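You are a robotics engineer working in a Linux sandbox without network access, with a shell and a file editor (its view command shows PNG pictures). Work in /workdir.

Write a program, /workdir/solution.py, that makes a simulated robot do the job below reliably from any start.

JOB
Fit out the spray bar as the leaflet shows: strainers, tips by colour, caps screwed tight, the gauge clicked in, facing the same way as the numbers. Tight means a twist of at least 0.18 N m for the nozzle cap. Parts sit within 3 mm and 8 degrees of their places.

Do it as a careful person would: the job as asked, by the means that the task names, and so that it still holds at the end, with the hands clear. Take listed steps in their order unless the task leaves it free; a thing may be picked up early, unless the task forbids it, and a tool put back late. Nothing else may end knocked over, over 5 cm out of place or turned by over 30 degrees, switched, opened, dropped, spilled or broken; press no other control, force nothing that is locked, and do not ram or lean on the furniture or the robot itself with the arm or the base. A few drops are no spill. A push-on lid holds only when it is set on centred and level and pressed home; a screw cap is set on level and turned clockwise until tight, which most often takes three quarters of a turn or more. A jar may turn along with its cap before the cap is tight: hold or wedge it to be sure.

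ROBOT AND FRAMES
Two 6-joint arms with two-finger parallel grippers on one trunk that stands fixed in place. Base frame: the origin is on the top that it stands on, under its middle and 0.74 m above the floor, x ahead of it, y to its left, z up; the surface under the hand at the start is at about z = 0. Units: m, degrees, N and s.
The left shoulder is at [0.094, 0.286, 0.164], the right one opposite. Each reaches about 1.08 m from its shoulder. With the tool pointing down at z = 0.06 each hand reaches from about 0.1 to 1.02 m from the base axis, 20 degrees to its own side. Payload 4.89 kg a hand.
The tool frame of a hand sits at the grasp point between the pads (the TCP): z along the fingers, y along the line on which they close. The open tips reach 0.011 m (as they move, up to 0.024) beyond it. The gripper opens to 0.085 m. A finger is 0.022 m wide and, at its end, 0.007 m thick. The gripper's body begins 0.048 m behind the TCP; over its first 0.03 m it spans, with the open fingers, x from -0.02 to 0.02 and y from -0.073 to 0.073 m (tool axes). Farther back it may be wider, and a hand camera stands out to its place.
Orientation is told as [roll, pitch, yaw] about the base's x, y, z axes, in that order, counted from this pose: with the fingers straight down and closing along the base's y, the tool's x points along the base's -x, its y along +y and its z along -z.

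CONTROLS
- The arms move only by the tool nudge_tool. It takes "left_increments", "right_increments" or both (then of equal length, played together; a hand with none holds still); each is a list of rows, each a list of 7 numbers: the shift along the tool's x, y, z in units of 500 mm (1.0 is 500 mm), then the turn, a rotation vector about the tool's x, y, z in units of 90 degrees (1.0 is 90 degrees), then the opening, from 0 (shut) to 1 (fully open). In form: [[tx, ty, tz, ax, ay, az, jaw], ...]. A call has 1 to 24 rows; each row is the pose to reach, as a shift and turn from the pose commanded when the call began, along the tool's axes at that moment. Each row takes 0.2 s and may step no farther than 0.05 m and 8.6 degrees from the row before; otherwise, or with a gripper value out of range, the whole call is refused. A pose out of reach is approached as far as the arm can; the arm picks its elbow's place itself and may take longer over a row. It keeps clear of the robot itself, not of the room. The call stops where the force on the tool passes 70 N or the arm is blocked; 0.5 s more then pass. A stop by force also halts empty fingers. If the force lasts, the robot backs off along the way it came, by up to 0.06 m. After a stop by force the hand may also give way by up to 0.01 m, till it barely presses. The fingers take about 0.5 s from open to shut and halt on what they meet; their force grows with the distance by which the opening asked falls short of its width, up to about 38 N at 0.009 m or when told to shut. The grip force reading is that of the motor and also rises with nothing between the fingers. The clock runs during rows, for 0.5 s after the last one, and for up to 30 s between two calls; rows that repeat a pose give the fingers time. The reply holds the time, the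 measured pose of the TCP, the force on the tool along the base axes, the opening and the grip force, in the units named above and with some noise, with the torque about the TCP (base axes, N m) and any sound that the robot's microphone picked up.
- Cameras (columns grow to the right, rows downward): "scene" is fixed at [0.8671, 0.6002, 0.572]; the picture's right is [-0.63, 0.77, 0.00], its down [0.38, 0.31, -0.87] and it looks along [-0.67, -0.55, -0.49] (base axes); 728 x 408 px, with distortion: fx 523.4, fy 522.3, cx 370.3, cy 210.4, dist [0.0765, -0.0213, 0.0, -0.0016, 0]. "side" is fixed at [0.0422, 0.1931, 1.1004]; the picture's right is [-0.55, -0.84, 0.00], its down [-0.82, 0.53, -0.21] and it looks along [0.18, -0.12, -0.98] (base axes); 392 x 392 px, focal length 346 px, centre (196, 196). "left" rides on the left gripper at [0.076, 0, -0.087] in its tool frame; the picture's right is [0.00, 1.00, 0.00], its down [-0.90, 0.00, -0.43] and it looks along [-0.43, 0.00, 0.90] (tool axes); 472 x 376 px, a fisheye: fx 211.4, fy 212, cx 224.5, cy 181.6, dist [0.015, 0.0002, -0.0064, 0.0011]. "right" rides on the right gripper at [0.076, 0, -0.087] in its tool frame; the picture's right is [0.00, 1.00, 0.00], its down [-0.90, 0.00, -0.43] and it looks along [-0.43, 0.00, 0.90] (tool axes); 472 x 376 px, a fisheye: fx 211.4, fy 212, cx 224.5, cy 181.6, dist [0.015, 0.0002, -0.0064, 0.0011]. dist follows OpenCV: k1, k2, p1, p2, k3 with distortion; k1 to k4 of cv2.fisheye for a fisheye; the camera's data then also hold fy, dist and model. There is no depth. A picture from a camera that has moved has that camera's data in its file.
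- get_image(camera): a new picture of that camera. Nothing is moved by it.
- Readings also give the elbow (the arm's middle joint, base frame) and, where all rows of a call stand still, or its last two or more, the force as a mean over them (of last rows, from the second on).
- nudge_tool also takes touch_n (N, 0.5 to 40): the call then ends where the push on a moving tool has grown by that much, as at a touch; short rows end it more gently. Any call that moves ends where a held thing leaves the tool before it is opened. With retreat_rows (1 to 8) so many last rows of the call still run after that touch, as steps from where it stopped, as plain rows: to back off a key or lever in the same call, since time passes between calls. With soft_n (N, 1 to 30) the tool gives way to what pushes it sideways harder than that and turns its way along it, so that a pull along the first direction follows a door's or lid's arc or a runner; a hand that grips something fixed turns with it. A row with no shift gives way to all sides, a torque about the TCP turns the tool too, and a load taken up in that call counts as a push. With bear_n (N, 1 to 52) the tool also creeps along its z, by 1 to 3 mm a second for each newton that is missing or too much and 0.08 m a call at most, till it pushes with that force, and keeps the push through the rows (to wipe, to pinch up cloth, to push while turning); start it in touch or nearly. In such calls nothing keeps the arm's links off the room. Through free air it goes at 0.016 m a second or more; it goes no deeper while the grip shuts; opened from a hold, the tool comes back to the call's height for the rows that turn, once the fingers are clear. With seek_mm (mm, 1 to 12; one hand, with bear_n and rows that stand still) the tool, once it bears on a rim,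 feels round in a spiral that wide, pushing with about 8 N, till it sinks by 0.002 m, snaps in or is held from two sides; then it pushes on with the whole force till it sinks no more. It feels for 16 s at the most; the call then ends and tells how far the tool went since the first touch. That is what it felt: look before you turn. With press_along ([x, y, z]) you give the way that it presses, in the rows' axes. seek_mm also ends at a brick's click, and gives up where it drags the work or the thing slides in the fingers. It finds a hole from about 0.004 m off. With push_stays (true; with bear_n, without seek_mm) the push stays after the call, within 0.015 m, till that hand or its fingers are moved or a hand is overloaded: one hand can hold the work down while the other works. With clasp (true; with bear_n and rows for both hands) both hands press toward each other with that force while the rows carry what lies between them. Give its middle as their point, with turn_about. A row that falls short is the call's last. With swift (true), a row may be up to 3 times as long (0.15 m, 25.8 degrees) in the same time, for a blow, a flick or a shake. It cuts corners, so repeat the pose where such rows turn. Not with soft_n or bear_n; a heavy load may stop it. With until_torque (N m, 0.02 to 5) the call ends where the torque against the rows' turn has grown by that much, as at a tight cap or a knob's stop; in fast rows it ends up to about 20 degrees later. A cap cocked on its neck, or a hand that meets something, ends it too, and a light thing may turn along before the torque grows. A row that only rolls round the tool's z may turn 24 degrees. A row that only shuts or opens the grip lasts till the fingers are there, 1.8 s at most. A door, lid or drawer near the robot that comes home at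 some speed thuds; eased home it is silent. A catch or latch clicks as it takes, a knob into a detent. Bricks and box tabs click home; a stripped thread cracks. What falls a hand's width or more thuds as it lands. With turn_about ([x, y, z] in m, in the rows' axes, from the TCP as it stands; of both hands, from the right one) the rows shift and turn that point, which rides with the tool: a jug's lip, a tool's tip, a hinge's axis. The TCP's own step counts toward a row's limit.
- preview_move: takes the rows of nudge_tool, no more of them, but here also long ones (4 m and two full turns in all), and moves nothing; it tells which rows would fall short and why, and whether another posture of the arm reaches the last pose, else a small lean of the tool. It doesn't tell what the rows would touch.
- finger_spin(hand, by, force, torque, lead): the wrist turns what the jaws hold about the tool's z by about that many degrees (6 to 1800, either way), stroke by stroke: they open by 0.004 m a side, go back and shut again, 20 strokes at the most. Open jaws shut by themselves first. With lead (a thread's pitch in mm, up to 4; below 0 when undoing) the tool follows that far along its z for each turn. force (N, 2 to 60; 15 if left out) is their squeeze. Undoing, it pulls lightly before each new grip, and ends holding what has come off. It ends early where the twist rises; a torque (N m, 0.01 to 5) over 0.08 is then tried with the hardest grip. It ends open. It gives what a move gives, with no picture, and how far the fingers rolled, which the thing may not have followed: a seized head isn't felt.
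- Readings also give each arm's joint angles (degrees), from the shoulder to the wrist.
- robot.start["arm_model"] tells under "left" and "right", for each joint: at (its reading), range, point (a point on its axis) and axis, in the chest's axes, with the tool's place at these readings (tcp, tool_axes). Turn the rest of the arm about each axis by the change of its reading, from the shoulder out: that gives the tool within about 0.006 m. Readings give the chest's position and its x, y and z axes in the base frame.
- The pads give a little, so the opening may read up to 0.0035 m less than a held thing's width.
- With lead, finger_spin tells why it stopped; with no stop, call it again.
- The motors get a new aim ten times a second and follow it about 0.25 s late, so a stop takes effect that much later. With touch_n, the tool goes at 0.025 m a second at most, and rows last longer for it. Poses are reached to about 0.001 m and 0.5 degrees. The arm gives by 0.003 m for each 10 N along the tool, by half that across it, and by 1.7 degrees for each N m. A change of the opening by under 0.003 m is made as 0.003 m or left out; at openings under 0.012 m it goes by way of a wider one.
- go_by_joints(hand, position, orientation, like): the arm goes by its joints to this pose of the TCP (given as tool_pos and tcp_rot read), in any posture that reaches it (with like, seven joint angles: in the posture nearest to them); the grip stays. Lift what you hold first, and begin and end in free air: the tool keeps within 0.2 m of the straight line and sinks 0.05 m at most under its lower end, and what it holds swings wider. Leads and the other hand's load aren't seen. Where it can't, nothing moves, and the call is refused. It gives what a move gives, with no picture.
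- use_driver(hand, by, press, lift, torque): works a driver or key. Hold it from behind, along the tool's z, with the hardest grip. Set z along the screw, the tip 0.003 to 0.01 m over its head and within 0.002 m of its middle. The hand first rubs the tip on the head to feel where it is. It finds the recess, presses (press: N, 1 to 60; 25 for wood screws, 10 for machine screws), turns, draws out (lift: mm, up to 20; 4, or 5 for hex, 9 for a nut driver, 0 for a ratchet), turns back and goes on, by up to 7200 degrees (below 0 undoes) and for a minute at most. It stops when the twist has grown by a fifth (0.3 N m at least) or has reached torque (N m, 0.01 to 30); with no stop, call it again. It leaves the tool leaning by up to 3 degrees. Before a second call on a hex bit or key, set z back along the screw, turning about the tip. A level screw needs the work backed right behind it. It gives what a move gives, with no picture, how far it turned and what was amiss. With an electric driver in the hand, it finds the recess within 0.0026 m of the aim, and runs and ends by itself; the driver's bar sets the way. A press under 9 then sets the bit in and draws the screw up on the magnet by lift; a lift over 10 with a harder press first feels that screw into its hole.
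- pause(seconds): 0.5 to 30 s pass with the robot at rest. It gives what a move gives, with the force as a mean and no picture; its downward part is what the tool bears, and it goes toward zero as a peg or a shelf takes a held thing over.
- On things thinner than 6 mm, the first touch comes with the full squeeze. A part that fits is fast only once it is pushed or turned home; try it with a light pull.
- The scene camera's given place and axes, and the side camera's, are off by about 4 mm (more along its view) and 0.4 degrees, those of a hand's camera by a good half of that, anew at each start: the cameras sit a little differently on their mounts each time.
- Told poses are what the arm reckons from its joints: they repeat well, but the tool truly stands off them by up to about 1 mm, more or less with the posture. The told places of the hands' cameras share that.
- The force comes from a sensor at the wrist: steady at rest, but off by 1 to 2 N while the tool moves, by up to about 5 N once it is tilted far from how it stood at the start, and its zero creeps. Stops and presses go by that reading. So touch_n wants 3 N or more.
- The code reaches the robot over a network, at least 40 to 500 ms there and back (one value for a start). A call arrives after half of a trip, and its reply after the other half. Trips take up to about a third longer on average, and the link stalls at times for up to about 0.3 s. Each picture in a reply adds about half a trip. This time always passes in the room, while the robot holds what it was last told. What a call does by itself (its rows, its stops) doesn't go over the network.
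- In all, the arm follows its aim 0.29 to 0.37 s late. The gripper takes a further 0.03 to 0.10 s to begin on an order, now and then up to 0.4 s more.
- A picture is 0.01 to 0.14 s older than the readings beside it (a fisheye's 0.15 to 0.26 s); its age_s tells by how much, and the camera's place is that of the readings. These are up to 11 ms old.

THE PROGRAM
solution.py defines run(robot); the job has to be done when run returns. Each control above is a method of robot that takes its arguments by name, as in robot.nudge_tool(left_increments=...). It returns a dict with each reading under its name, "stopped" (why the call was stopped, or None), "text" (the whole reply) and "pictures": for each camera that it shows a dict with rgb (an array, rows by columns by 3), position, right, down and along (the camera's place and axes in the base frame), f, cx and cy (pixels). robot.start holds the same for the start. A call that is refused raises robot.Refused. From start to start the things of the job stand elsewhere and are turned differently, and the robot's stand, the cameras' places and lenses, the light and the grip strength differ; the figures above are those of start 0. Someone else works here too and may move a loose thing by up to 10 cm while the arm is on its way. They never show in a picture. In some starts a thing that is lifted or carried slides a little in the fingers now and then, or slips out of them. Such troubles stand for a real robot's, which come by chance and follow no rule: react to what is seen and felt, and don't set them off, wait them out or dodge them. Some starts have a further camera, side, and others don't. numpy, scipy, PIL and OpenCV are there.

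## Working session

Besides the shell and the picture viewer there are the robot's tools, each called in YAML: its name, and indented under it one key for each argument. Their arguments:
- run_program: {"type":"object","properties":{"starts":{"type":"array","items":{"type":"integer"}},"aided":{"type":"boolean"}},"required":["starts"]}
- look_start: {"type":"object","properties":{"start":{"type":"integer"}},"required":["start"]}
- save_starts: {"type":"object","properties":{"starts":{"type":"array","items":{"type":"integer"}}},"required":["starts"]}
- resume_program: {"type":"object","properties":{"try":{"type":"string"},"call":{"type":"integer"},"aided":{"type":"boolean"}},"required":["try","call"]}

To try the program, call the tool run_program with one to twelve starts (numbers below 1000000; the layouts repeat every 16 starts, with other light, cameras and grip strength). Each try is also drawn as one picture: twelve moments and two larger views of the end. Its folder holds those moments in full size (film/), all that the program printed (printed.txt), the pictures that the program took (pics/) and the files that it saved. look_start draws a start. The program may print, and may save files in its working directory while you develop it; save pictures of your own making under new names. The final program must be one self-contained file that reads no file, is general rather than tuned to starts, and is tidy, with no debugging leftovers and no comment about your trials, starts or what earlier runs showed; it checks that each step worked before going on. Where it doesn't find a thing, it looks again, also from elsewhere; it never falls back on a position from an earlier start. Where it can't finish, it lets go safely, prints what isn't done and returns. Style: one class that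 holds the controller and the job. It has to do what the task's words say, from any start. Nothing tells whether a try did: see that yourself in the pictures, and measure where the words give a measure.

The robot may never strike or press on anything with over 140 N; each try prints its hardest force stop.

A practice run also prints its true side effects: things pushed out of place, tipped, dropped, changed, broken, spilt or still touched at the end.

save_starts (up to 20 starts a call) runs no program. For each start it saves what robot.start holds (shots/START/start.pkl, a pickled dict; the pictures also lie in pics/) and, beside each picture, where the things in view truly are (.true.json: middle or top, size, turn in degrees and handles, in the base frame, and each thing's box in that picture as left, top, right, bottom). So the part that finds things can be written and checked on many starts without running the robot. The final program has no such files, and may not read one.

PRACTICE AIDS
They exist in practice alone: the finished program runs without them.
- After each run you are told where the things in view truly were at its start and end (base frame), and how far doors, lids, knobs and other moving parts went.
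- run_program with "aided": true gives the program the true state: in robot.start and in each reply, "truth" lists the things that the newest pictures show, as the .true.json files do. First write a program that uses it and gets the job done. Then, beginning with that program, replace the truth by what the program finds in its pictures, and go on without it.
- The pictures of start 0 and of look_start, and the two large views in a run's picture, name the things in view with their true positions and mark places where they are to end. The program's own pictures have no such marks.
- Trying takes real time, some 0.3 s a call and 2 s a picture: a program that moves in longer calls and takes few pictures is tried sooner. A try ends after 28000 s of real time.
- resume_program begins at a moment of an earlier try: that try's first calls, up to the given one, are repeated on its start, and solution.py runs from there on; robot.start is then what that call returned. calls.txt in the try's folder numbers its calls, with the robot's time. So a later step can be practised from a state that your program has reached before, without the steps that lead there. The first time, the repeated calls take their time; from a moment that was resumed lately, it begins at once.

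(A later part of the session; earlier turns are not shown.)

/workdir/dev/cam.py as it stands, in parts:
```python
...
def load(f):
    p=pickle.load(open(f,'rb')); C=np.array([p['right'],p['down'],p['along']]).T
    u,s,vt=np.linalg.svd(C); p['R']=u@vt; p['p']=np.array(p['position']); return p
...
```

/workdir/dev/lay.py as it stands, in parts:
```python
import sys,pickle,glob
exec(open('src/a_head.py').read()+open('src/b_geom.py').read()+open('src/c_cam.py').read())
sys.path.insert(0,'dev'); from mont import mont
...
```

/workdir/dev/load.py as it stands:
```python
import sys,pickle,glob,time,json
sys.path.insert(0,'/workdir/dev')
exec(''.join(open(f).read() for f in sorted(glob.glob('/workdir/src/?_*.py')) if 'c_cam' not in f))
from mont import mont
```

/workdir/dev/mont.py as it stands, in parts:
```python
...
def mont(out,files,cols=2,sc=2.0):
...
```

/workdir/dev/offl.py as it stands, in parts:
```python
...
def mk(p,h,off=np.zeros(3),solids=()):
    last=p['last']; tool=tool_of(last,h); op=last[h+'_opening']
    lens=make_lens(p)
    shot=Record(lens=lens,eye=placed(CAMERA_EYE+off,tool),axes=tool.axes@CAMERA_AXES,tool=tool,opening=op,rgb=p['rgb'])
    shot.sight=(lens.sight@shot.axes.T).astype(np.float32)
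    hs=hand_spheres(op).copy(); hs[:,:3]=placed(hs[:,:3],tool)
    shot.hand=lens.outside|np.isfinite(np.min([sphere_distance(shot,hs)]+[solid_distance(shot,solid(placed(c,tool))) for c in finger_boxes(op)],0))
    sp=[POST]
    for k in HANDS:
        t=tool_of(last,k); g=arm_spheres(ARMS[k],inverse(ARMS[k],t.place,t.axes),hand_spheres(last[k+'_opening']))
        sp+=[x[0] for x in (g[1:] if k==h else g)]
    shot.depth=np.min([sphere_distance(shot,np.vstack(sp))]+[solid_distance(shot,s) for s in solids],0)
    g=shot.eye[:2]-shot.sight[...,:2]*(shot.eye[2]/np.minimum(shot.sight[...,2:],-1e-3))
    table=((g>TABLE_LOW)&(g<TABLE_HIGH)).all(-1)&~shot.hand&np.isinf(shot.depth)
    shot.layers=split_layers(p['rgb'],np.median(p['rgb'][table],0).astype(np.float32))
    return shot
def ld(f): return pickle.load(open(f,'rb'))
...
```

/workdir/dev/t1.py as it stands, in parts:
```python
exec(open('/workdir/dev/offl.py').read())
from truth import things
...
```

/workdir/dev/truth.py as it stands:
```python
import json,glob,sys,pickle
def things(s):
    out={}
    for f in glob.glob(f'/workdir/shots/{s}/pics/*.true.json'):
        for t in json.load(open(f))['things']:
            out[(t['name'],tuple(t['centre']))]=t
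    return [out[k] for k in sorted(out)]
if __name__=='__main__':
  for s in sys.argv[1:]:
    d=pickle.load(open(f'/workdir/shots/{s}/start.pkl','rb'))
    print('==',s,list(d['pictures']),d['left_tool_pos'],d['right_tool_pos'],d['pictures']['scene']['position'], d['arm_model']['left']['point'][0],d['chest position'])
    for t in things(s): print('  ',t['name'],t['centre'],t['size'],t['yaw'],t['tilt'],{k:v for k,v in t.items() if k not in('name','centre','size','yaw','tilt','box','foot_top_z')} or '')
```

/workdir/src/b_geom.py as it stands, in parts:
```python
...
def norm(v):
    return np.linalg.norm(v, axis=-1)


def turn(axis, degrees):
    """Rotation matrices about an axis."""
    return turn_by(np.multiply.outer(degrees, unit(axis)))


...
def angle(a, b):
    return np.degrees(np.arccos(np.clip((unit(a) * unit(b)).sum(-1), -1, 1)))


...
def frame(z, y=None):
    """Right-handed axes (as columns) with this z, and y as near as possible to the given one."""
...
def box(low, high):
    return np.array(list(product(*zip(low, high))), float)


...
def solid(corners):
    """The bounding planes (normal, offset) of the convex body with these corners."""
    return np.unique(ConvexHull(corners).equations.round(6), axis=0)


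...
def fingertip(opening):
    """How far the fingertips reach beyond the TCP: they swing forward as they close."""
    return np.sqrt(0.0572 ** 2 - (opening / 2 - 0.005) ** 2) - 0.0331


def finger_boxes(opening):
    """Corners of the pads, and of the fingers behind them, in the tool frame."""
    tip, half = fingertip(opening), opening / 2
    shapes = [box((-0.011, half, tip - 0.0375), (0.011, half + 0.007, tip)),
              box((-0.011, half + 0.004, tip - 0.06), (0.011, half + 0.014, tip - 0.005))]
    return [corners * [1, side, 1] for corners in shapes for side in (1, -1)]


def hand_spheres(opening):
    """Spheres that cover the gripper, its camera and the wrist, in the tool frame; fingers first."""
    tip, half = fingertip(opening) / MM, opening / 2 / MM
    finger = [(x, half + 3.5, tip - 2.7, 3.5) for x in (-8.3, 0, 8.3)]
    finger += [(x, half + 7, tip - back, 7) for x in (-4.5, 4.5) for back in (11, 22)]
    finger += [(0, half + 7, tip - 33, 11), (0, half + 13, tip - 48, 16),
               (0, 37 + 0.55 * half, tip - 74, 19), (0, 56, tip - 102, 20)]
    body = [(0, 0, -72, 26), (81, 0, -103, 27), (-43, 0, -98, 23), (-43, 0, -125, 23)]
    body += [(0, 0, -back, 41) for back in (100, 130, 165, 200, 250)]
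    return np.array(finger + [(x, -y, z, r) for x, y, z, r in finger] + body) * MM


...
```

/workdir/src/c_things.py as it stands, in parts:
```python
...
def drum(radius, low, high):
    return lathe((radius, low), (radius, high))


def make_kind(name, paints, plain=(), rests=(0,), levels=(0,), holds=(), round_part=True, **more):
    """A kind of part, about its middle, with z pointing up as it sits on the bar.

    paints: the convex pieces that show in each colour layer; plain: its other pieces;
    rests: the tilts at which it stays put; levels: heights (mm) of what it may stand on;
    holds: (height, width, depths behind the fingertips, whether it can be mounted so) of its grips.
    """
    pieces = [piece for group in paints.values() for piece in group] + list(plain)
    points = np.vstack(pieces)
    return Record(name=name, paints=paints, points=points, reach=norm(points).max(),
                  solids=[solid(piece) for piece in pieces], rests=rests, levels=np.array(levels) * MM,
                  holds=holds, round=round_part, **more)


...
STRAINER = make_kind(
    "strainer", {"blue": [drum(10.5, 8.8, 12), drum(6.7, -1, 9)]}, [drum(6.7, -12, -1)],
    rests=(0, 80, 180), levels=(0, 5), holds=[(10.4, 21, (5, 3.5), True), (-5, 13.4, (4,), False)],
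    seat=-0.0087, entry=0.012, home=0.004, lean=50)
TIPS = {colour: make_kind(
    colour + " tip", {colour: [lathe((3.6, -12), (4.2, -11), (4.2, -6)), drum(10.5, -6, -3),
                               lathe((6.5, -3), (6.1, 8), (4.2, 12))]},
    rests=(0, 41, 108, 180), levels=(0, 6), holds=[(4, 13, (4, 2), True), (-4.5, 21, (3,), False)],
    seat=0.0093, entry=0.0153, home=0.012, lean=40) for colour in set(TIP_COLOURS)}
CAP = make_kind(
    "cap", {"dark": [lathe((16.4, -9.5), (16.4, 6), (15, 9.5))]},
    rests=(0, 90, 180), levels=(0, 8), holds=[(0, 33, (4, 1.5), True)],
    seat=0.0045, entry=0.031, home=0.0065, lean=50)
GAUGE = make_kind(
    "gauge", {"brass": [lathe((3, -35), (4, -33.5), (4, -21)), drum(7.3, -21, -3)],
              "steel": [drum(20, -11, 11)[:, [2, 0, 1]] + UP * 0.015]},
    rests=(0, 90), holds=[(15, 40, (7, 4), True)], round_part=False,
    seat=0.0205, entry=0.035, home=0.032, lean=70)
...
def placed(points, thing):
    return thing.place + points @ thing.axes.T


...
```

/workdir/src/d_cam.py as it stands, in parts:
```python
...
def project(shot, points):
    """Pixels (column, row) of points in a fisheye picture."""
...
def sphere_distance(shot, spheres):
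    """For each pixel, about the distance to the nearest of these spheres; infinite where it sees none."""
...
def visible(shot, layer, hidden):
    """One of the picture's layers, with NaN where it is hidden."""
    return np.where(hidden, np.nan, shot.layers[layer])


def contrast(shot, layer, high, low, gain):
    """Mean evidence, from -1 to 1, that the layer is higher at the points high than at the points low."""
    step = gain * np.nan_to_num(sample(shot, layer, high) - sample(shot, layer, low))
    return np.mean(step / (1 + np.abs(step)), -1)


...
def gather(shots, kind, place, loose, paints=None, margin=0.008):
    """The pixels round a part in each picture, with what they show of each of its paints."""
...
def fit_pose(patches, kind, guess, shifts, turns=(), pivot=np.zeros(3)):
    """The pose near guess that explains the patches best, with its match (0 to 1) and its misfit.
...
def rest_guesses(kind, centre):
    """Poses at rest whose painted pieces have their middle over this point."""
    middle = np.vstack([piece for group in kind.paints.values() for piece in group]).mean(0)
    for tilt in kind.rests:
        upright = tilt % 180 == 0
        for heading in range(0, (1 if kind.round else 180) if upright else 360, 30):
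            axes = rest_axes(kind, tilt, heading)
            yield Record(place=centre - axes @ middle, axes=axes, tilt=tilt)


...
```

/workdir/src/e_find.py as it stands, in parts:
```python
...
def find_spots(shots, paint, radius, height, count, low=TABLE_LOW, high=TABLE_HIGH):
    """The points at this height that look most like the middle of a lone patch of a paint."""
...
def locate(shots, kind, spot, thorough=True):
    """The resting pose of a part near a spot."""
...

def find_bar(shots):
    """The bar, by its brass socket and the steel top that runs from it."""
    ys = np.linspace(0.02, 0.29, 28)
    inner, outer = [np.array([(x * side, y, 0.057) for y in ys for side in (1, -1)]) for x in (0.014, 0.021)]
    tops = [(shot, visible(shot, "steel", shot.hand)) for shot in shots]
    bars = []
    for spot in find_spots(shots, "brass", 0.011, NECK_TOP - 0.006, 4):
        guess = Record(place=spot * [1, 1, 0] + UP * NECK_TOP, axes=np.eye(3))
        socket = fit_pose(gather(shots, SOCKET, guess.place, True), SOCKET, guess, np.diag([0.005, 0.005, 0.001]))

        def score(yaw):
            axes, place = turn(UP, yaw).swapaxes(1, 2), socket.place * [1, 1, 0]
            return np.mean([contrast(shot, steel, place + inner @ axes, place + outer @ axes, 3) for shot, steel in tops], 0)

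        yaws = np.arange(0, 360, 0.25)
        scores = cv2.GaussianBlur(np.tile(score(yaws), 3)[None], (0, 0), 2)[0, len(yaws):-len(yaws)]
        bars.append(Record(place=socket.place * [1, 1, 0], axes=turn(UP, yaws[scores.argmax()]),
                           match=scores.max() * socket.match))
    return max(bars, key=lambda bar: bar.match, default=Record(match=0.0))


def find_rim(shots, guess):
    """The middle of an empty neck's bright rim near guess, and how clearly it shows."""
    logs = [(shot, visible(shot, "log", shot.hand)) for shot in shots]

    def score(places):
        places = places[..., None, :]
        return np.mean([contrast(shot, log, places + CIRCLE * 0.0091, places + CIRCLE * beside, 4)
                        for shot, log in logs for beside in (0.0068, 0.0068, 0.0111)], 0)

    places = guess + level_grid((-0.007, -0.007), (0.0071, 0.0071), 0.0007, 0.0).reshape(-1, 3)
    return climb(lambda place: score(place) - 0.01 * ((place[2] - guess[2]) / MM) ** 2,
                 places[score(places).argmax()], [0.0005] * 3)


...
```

View /workdir/v/a.png

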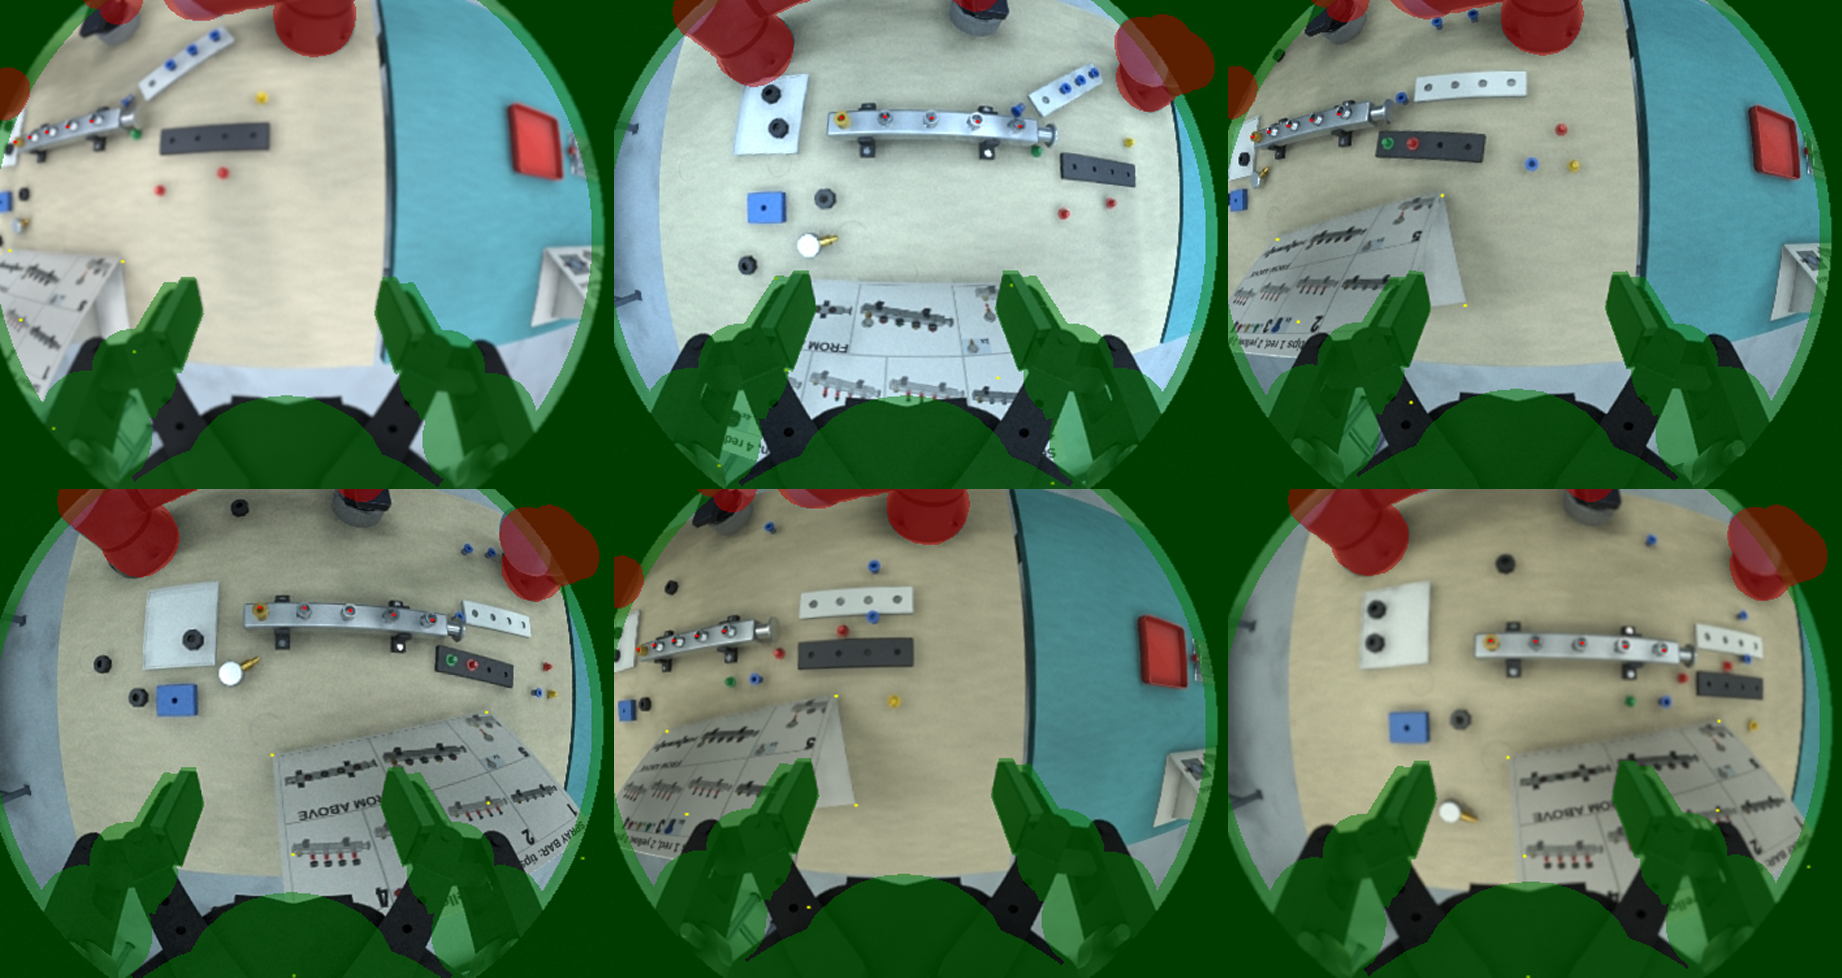

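```bash
cd /workdir; python3 - <<'EOF'
s=open('src/b_geom.py').read()
a=s.index('def finger_boxes'); b=s.index('def hand_spheres')
s=s[:a]+'''def gripper_pieces(opening):
    """Corners of convex shapes that hide what the gripper hides, in the tool frame."""
    tip, half = fingertip(opening), opening / 2
    pad = box((-0.0115, half - 0.0003, tip - 0.04), (0.0115, half + 0.008, tip))
    back = np.vstack([box((-0.013, half + 0.004, tip - 0.006), (0.013, half + 0.016, tip - 0.005)),
                      box((-0.021, half + 0.001, tip - 0.04), (0.021, half + 0.04, tip - 0.035))])
    body = box((-0.022, -0.1, -0.14), (0.022, 0.1, tip - 0.037))
    return [pad, back, pad * [1, -1, 1], back * [1, -1, 1], body]


'''+s[b:]
open('src/b_geom.py','w').write(s)
s=open('src/e_find.py').read()
a=s.index('def find_bar'); b=s.index('def find_rim')
s=s[:a]+'''def find_bar(shots):
    """The bar, by its brass socket and the steel top with four necks that runs from it."""
    top, beside = [np.array([(x * side, y, 0.057) for y in np.linspace(0.02, 0.29, 28) for side in (1, -1)])
                   for x in (0.013, 0.024)]
    rims, holes = [np.vstack([CIRCLE * radius + (0, y, NECK_TOP) for y in NECK_PLACES]) for radius in (0.0091, 0.005)]
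    bars = []
    for spot in find_spots(shots, "brass", 0.011, NECK_TOP - 0.006, 4):
        guess = Record(place=spot * [1, 1, 0] + UP * NECK_TOP, axes=np.eye(3))
        socket = fit_pose(gather(shots, SOCKET, guess.place, True), SOCKET, guess, np.diag([0.005, 0.005, 0.001]))
        place, yaws = socket.place * [1, 1, 0], np.arange(0, 360, 0.25)
        turns = turn(UP, yaws).swapaxes(1, 2)
        steel, necks = [np.mean([contrast(shot, visible(shot, layer, shot.hand), place + high @ turns, place + low @ turns, 3)
                                 for shot in shots], 0) for layer, high, low in (("steel", top, beside), ("log", rims, holes))]
        best = (steel + 2 * necks).argmax()
        bars.append(Record(place=place, axes=turns[best].T, match=steel[best] * socket.match))
    return max(bars, key=lambda bar: bar.match, default=Record(match=0.0))


'''+s[b:]
open('src/e_find.py','w').write(s)
s=open('dev/offl.py').read()
s=s.replace("[sphere_distance(shot,hs)]+","").replace("finger_boxes","gripper_pieces").replace("sp=[POST]","sp=[POST+[0,0,0,0.02]]")
s+='''
def scene_solids(lf,bar):
    return [solid(placed(LEAFLET*[1.1,1.05,1.05]-X*0.008,lf))]+[solid(placed(b,bar)) for b in BAR_BOXES]+[solid(placed(drum(12,50,76)+Y*y,bar)) for y in NECK_PLACES+(0,)]
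'''
open('dev/offl.py','w').write(s)
EOF
cat > dev/t2.py <<'EOF'
exec(open('/workdir/dev/offl.py').read())
from truth import things
for s in map(int,sys.argv[1:]):
    offs,lf,bar=pickle.load(open(f'data/s{s}/scene.pk','rb'))
    shots=[mk(ld(f'data/s{s}/{h}{k}.pkl'),h,offs[h]) for h in HANDS for k in (0,1)]
    bar=find_bar(shots); t0=time.time()
    shots=[mk(ld(f'data/s{s}/{h}{k}.pkl'),h,offs[h],scene_solids(lf,bar)) for h in HANDS for k in (0,1)]
    print('==',s,bar.place.round(4),round(np.degrees(np.arctan2(bar.axes[1,0],bar.axes[0,0])),2),round(bar.match,2))
    TT=things(s)
    for kind,paint,r,n,nm in [(STRAINER,'blue',.011,6,'strainer'),(TIPS['red'],'red',.011,3,'spray'),(TIPS['yellow'],'yellow',.011,2,'spray'),(TIPS['green'],'green',.011,2,'spray'),(CAP,'dark',.017,6,'cap'),(GAUGE,'steel',.02,4,'pressure')]:
        out=[]
        for spot in find_spots(shots,paint,r,0.016,n):
            p=locate(shots,kind,spot,False)
            T=min([t for t in TT if nm in t['name']],key=lambda t:norm(np.array(t['centre'])-p.place)); e=norm(np.array(T['centre'])-p.place)*1e3
            tl=angle(p.axes[:,2],UP)
            out.append(('%.2f e%.0f'%(p.match,e)+(' t%.0f/%d'%(tl,T['tilt']) if abs(tl-T['tilt'])>12 else '')) if e<20 else '[%.2f]'%p.match)
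        print('  ',kind.name[:6],' | '.join(out))
    print('   t',round(time.time()-t0,1))
EOF
export OMP_NUM_THREADS=1; (python3 dev/t2.py 0 1 2 3 4 5 6 7 > /tmp/a.txt &  python3 dev/t2.py 8 9 10 11 12 13 14 15 > /tmp/b.txt; wait); cat /tmp/a.txt /tmp/b.txt
```

```text
== 0 [ 0.2996 -0.1727  0.    ] -0.25 0.47
   strain 0.93 e1 | 0.91 e2 | 0.89 e7 t79/0 | 0.89 e11 t80/0 | [0.66] | [0.70]
   red ti 0.93 e1 | 0.90 e2
   yellow 0.81 e1 | [0.38]
   green  0.89 e2
   cap 0.97 e1 | 0.95 e2 t92/0 | 0.94 e1 | 0.93 e2 t86/0 | [0.82] | [0.79]
   gauge 0.95 e5 | [0.83] | [0.71] | [0.74]
   t 9.3
== 1 [ 0.2975 -0.1218  0.    ] -0.25 0.47
   strain 0.90 e2 | 0.91 e2 | 0.87 e9 t80/0 | 0.92 e2 | [0.69] | [0.66]
   red ti 0.87 e4 | 0.85 e3 t106/0
   yellow 0.74 e3 t109/0 | [0.34]
   green  0.88 e3
   cap 0.96 e3 t179/0 | 0.96 e3 | 0.96 e5 t178/0 | 0.96 e3 | [0.82] | [0.80]
   gauge 0.93 e5 | [0.75] | [0.75] | [0.76]
   t 9.4
== 2 [ 0.2475 -0.2218  0.    ] -0.75 0.47
   strain 0.90 e2 | 0.86 e2 | 0.87 e1 | 0.80 e12 | [0.68] | [0.68]
   red ti 0.81 e1 t109/0 | 0.81 e0
   yellow 0.66 e3 t109/0 | [0.26]
   green  0.92 e6 t108/0
   cap 0.94 e3 t94/0 | 0.94 e3 | 0.95 e2 t88/0 | 0.96 e3 | [0.83] | [0.79]
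   gauge [0.80] | [0.77] | [0.74] | [0.71]
   t 9.7
== 3 [ 0.2988 -0.1731  0.    ] -0.5 0.46
   strain 0.88 e6 t80/0 | 0.88 e8 t80/0 | 0.92 e3 | 0.90 e3 | [0.68] | [0.66]
   red ti 0.93 e1 | 0.87 e1
   yellow 0.85 e1
   green  0.89 e1
   cap 0.95 e2 | 0.97 e3 | 0.96 e2 | 0.97 e5 | [0.81] | [0.77]
   gauge [0.80] | [0.77] | [0.83] | [0.73]
   t 9.1
== 4 [ 0.2989 -0.1718  0.    ] -0.25 0.46
   strain 0.89 e9 t79/0 | 0.90 e1 | 0.88 e2 | 0.69 e2 | [0.68] | [0.69]
   red ti 0.95 e3 | 0.84 e3
   yellow 0.67 e3 t105/0 | [0.27]
   green  0.86 e2
   cap 0.94 e2 t87/0 | 0.98 e1 | 0.91 e2 t88/0 | 0.98 e2 | [0.81] | [0.79]
   gauge 0.93 e17 t76/90 | [0.80] | [0.79] | [0.74]
   t 8.9
== 5 [ 0.2989 -0.1729  0.    ] -0.5 0.46
   strain 0.88 e8 t81/0 | 0.87 e8 t81/0 | 0.92 e2 | 0.89 e2 | [0.68] | [0.65]
   red ti 0.78 e1 | 0.71 e3 t107/0
   yellow 0.47 e3 t105/0 | [0.19]
   green  0.82 e1 t110/0
   cap 0.94 e3 t91/0 | 0.95 e3 t92/0 | 0.96 e5 | 0.92 e3 | [0.81] | [0.80]
   gauge [0.76] | 0.89 e3 | [0.76] | [0.79]
   t 7.7
== 6 [ 0.2982 -0.1729  0.    ] -0.25 0.48
   strain 0.87 e5 t79/0 | 0.89 e7 t80/0 | 0.88 e8 t80/0 | 0.92 e2 | [0.66] | [0.69]
   red ti 0.92 e2 | 0.84 e3
   yellow 0.71 e2 t41/0 | [0.34]
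   green  0.89 e2
   cap 0.96 e3 | 0.95 e2 | 0.97 e2 | 0.92 e0 | [0.75] | [0.79]
   gauge [0.88] | [0.79] | [0.76] | [0.77]
   t 8.5
== 7 [ 0.2991 -0.2718  0.    ] -0.5 0.42
   strain 0.88 e9 t79/0 | 0.88 e10 t79/0 | 0.89 e10 t80/0 | 0.86 e10 t79/0 | [0.67] | [0.65]
   red ti 0.87 e2 | 0.85 e2
   yellow 0.73 e2 t109/0 | [0.22]
   green  0.86 e2
   cap 0.91 e3 t91/0 | 0.84 e5 t90/0 | 0.84 e3 t89/0 | [0.81] | 0.92 e1 | [0.76]
   gauge [0.80] | [0.75] | [0.89] | [0.76]
   t 8.3
== 8 [ 0.2991 -0.1728  0.    ] -0.75 0.49
   strain 0.89 e7 t79/0 | 0.89 e8 t79/0 | 0.87 e8 t79/0 | 0.92 e3 | [0.66] | [0.64]
   red ti 0.85 e2 | 0.85 e1 t107/0
   yellow 0.53 e4 t105/0 | [0.40]
   green  0.88 e2
   cap 0.95 e5 t179/0 | 0.97 e3 | 0.93 e2 t96/0 | 0.96 e2 | [0.80] | [0.78]
   gauge [0.92] | [0.82] | [0.74] | [0.75]
   t 9.3
== 9 [ 0.2482 -0.1751  0.    ] -0.75 0.52
   strain 0.85 e5 t79/0 | 0.87 e4 t80/0 | 0.91 e3 | 0.85 e6 t82/0 | [0.66] | [0.65]
   red ti 0.93 e8 t179/0 | 0.84 e3 t40/0
   yellow 0.63 e4 t106/0 | [0.38]
   green  0.88 e7 t179/0
   cap 0.94 e5 | 0.95 e5 | 0.91 e4 | 0.92 e7 | [0.84] | [0.78]
   gauge [0.81] | [0.73] | [0.78] | [0.73]
   t 8.9
== 10 [ 0.2993 -0.173   0.    ] -0.25 0.45
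   strain 0.87 e8 t80/0 | 0.89 e10 t81/0 | 0.87 e8 t80/0 | 0.92 e2 | [0.68] | [0.63]
   red ti 0.83 e1 t107/0 | 0.85 e1
   yellow 0.72 e2 t107/0 | [0.32]
   green  0.87 e1
   cap 0.96 e3 | 0.96 e3 | 0.92 e3 t93/0 | 0.94 e4 | [0.81] | [0.79]
   gauge [0.89] | [0.78] | [0.74] | [0.78]
   t 9.1
== 11 [ 0.3001 -0.2228  0.    ] -0.25 0.47
   strain 0.87 e11 t80/0 | 0.84 e14 | 0.91 e3 | 0.85 e10 t81/0 | [0.67] | [0.71]
   red ti 0.85 e4 | 0.77 e6 t107/0
   yellow 0.68 e4 t106/0 | [0.12]
   green  0.84 e2 t41/0
   cap 0.94 e3 t89/0 | 0.92 e4 t91/0 | 0.89 e2 t86/0 | 0.91 e2 t90/0 | [0.81] | [0.82]
   gauge [0.82] | [0.80] | [0.75] | [0.69]
   t 9.7
== 12 [ 0.2993 -0.1727  0.    ] -0.25 0.45
   strain 0.89 e10 t80/0 | 0.88 e11 t80/0 | 0.93 e2 | 0.84 e10 t81/0 | [0.69] | [0.71]
   red ti 0.94 e4 t178/0 | 0.85 e2
   yellow 0.70 e3 t107/0 | [0.22]
   green  0.87 e3
   cap 0.95 e1 t92/0 | 0.94 e1 t89/0 | 0.95 e1 | 0.94 e1 t91/0 | [0.80] | [0.84]
   gauge [0.81] | [0.91] | [0.75] | [0.74]
   t 9.2
== 13 [ 0.2986 -0.1726  0.    ] -0.25 0.49
   strain 0.87 e5 t79/0 | 0.87 e9 t79/0 | 0.89 e10 t82/0 | 0.87 e8 t81/0 | [0.67] | [0.66]
   red ti 0.87 e1 | 0.86 e2
   yellow 0.71 e2
   green  0.83 e2
   cap 0.97 e4 | 0.93 e5 t92/0 | 0.93 e4 t89/0 | 0.92 e4 | [0.77] | [0.79]
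   gauge [0.70] | [0.77] | [0.79] | [0.74]
   t 8.0
== 14 [ 0.2984 -0.1718  0.    ] -0.25 0.48
   strain 0.89 e2 | 0.91 e1 | 0.89 e1 | 0.87 e10 t81/0 | [0.65] | [0.65]
   red ti 0.93 e3 | 0.88 e2
   yellow 0.84 e0 t106/41 | [0.37]
   green  0.93 e2
   cap 0.96 e2 | 0.96 e2 | 0.95 e2 t87/0 | 0.96 e2 | [0.81] | [0.82]
   gauge [0.85] | [0.87] | [0.80] | [0.69]
   t 8.3
== 15 [ 0.2989 -0.1727  0.    ] -0.25 0.42
   strain 0.89 e7 t80/0 | 0.87 e7 t79/0 | 0.85 e7 t79/0 | 0.87 e7 t79/0 | [0.70] | [0.69]
   red ti 0.83 e1 | 0.80 e1 t106/0
   yellow 0.61 e2 t106/0 | [0.26]
   green  0.87 e2
   cap 0.97 e4 | 0.95 e4 | 0.97 e4 | 0.86 e5 t92/0 | [0.82] | [0.78]
   gauge [0.79] | [0.83] | [0.77] | 0.79 e3
   t 9.1
```

```bash
cd /workdir; cat >> dev/offl.py <<'EOF'
def panel(shot,kind,part,half=None,n=200):
    c=project(shot,part.place); r=int((kind.reach+0.008)/norm(part.place-shot.eye)*212*1.15)+2
    x0,y0=int(c[0])-r,int(c[1])-r; sc=n/(2*r)
    M=np.array([[sc,0,-(x0-.5)*sc-.5],[0,sc,-(y0-.5)*sc-.5]])
    im=cv2.warpAffine(shot.rgb[:,:,::-1].copy(),M,(n,n),flags=cv2.INTER_CUBIC)
    al=np.zeros(shot.rgb.shape,np.uint8)
    for i,pn in enumerate(kind.paints): al[...,1+i]=shot.layers[pn]*255
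    al[...,0]=shot.hand*160+np.isfinite(shot.depth)*90
    al=cv2.warpAffine(al,M,(n,n),flags=cv2.INTER_LINEAR)
    for pn,pieces in kind.paints.items():
        for pc in pieces:
            uv=project(shot,placed(pc,part))@M[:,:2].T+M[:,2]; h=cv2.convexHull((uv*16).astype(np.int32))
            cv2.polylines(al,[h],True,(255,255,255),1,cv2.LINE_AA,4)
    return np.hstack([im,al])
OFF0={'left':np.array([-2.1,2.5,3.0])*MM,'right':np.array([-0.9,-1.2,3.9])*MM}
EOF
cat > dev/t3.py <<'EOF'
exec(open('/workdir/dev/offl.py').read())
ims=[]
for pre,h,kind,spot in [('str','left',STRAINER,(0.396,0.356,0.016)),('grn','left',TIPS['green'],(0.42,0.239,0.016)),('lie','left',TIPS['yellow'],(0.321,0.422,0.016)),('cap','right',CAP,(0.182,-0.168,0.016)),('gauge','right',GAUGE,(0.458,-0.07,0.016))]:
    fs=sorted(glob.glob(f'runs/004_start0/{pre}_*.pkl')); print([f.split('/')[-1][:-4] for f in fs])
    shots={f:mk(ld(f),h,OFF0[h]) for f in fs}
    for y in sorted(set(f.split('_')[-2] for f in fs)):
        ss=[shots[f] for f in fs if f.split('_')[-2]==y and f[-5] in 'bd']
        t0=time.time(); p=locate(ss,kind,np.array(spot)); print(pre,y,(p.place*1e3).round(1),angle(p.axes[:,2],UP).round(1),np.degrees(np.arctan2(p.axes[1,2],p.axes[0,2])).round(1),round(p.match,3),round(p.misfit,1),'t %.1f'%(time.time()-t0),[s.tool.place.round(3) for s in ss])
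        if len(ims)<4*(1+['str','grn','lie','cap','gauge'].index(pre)): ims+=[panel(s,kind,p) for s in ss]
mont('v/a.png',ims,4,1.0)
EOF
sed -i 's/middle = np.vstack(\[piece for group in kind.paints.values() for piece in group\]).mean(0)/middle = np.vstack(kind.paints[kind.paint]).mean(0)/' src/d_cam.py
sed -i 's/return Record(name=name, paints=paints, points/return Record(name=name, paints=paints, paint=list(paints)[-1], points/' src/c_things.py
python3 dev/t3.py
```

```text
['str_-140_a', 'str_-140_b', 'str_-140_d', 'str_-60_a', 'str_-60_b', 'str_-60_d', 'str_0_a', 'str_0_b', 'str_0_c', 'str_0_d', 'str_150_a', 'str_150_b', 'str_150_d', 'str_60_a', 'str_60_b', 'str_60_d', 'str_90_a', 'str_90_b', 'str_90_c', 'str_90_d']
str -140 [395.  355.9   7.3] 0.6 -161.5 0.947 122.9 t 0.3 [array([0.358, 0.324, 0.057]), array([0.394, 0.356, 0.136])]
str -60 [395.8 354.3  26.6] 178.1 45.2 0.951 112.2 t 0.4 [array([0.421, 0.313, 0.057]), array([0.396, 0.356, 0.136])]
str 0 [396.3 355.8   7. ] 2.2 -23.4 0.957 102.2 t 0.3 [array([0.447, 0.356, 0.056]), array([0.396, 0.355, 0.137])]
str 150 [395.6 356.6   8.4] 1.3 147.2 0.952 112.1 t 0.3 [array([0.352, 0.381, 0.056]), array([0.396, 0.357, 0.138])]
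str 60 [396.3 356.5   7.5] 1.5 47.2 0.961 90.5 t 0.4 [array([0.421, 0.399, 0.057]), array([0.396, 0.356, 0.138])]
str 90 [396.1 356.6   7.3] 1.1 94.7 0.951 114.7 t 0.3 [array([0.396, 0.406, 0.058]), array([0.397, 0.356, 0.138])]
['grn_-80_a', 'grn_-80_b', 'grn_-80_d', 'grn_0_a', 'grn_0_b', 'grn_0_c', 'grn_0_d', 'grn_90_a', 'grn_90_b', 'grn_90_d']
grn -80 [419.3 237.7   4.9] 1.1 -81.2 0.948 106.6 t 1.2 [array([0.429, 0.19 , 0.057]), array([0.42 , 0.239, 0.137])]
grn 0 [421.2 238.5   4.8] 3.4 -17.6 0.968 71.2 t 1.0 [array([0.47 , 0.239, 0.057]), array([0.42 , 0.239, 0.136])]
grn 90 [420.2 240.2   5.4] 3.1 76.5 0.983 42.8 t 0.9 [array([0.419, 0.289, 0.057]), array([0.42 , 0.239, 0.138])]
['lie_-70_a', 'lie_-70_b', 'lie_-70_d', 'lie_0_a', 'lie_0_b', 'lie_0_d', 'lie_150_a', 'lie_150_b', 'lie_150_c', 'lie_150_d', 'lie_90_a', 'lie_90_b', 'lie_90_d']
lie -70 [315.1 419.8  -8.5] 103.4 99.4 0.965 137.7 t 0.9 [array([0.32 , 0.424, 0.101]), array([0.319, 0.425, 0.101])]
lie 0 [323.  421.9   0.9] 103.9 102.5 0.959 89.3 t 0.9 [array([0.371, 0.422, 0.053]), array([0.321, 0.422, 0.134])]
lie 150 [319.8 422.6   5.3] 3.2 -127.9 0.911 177.0 t 1.2 [array([0.285, 0.442, 0.054]), array([0.321, 0.422, 0.134])]
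lie 90 [322.4 422.7   6.9] 3.0 37.1 0.91 179.6 t 1.4 [array([0.32 , 0.472, 0.053]), array([0.322, 0.422, 0.135])]
['cap_0_a', 'cap_0_b', 'cap_0_d', 'cap_90_a', 'cap_90_b', 'cap_90_d']
cap 0 [ 181.  -167.8    9.4] 179.0 42.9 0.98 119.8 t 0.4 [array([ 0.232, -0.168,  0.055]), array([ 0.182, -0.168,  0.135])]
cap 90 [ 181.8 -167.7   10.4] 0.7 -51.1 0.984 95.3 t 0.4 [array([ 0.182, -0.118,  0.055]), array([ 0.182, -0.169,  0.134])]
['gauge_-70_a', 'gauge_-70_b', 'gauge_-70_d', 'gauge_0_a', 'gauge_0_b', 'gauge_0_d', 'gauge_80_a', 'gauge_80_b', 'gauge_80_d']
gauge -70 [450.7 -82.8   7. ] 85.3 49.4 0.984 207.5 t 9.0 [array([ 0.442, -0.147,  0.056]), array([ 0.425, -0.1  ,  0.136])]
gauge 0 [454.  -80.6   2.3] 71.9 52.3 0.961 456.2 t 13.3 [array([ 0.475, -0.1  ,  0.056]), array([ 0.425, -0.099,  0.136])]
gauge 80 [451.1 -78.6   2.3] 73.2 49.9 0.956 479.1 t 5.4 [array([ 0.434, -0.051,  0.055]), array([ 0.425, -0.1  ,  0.136])]
```

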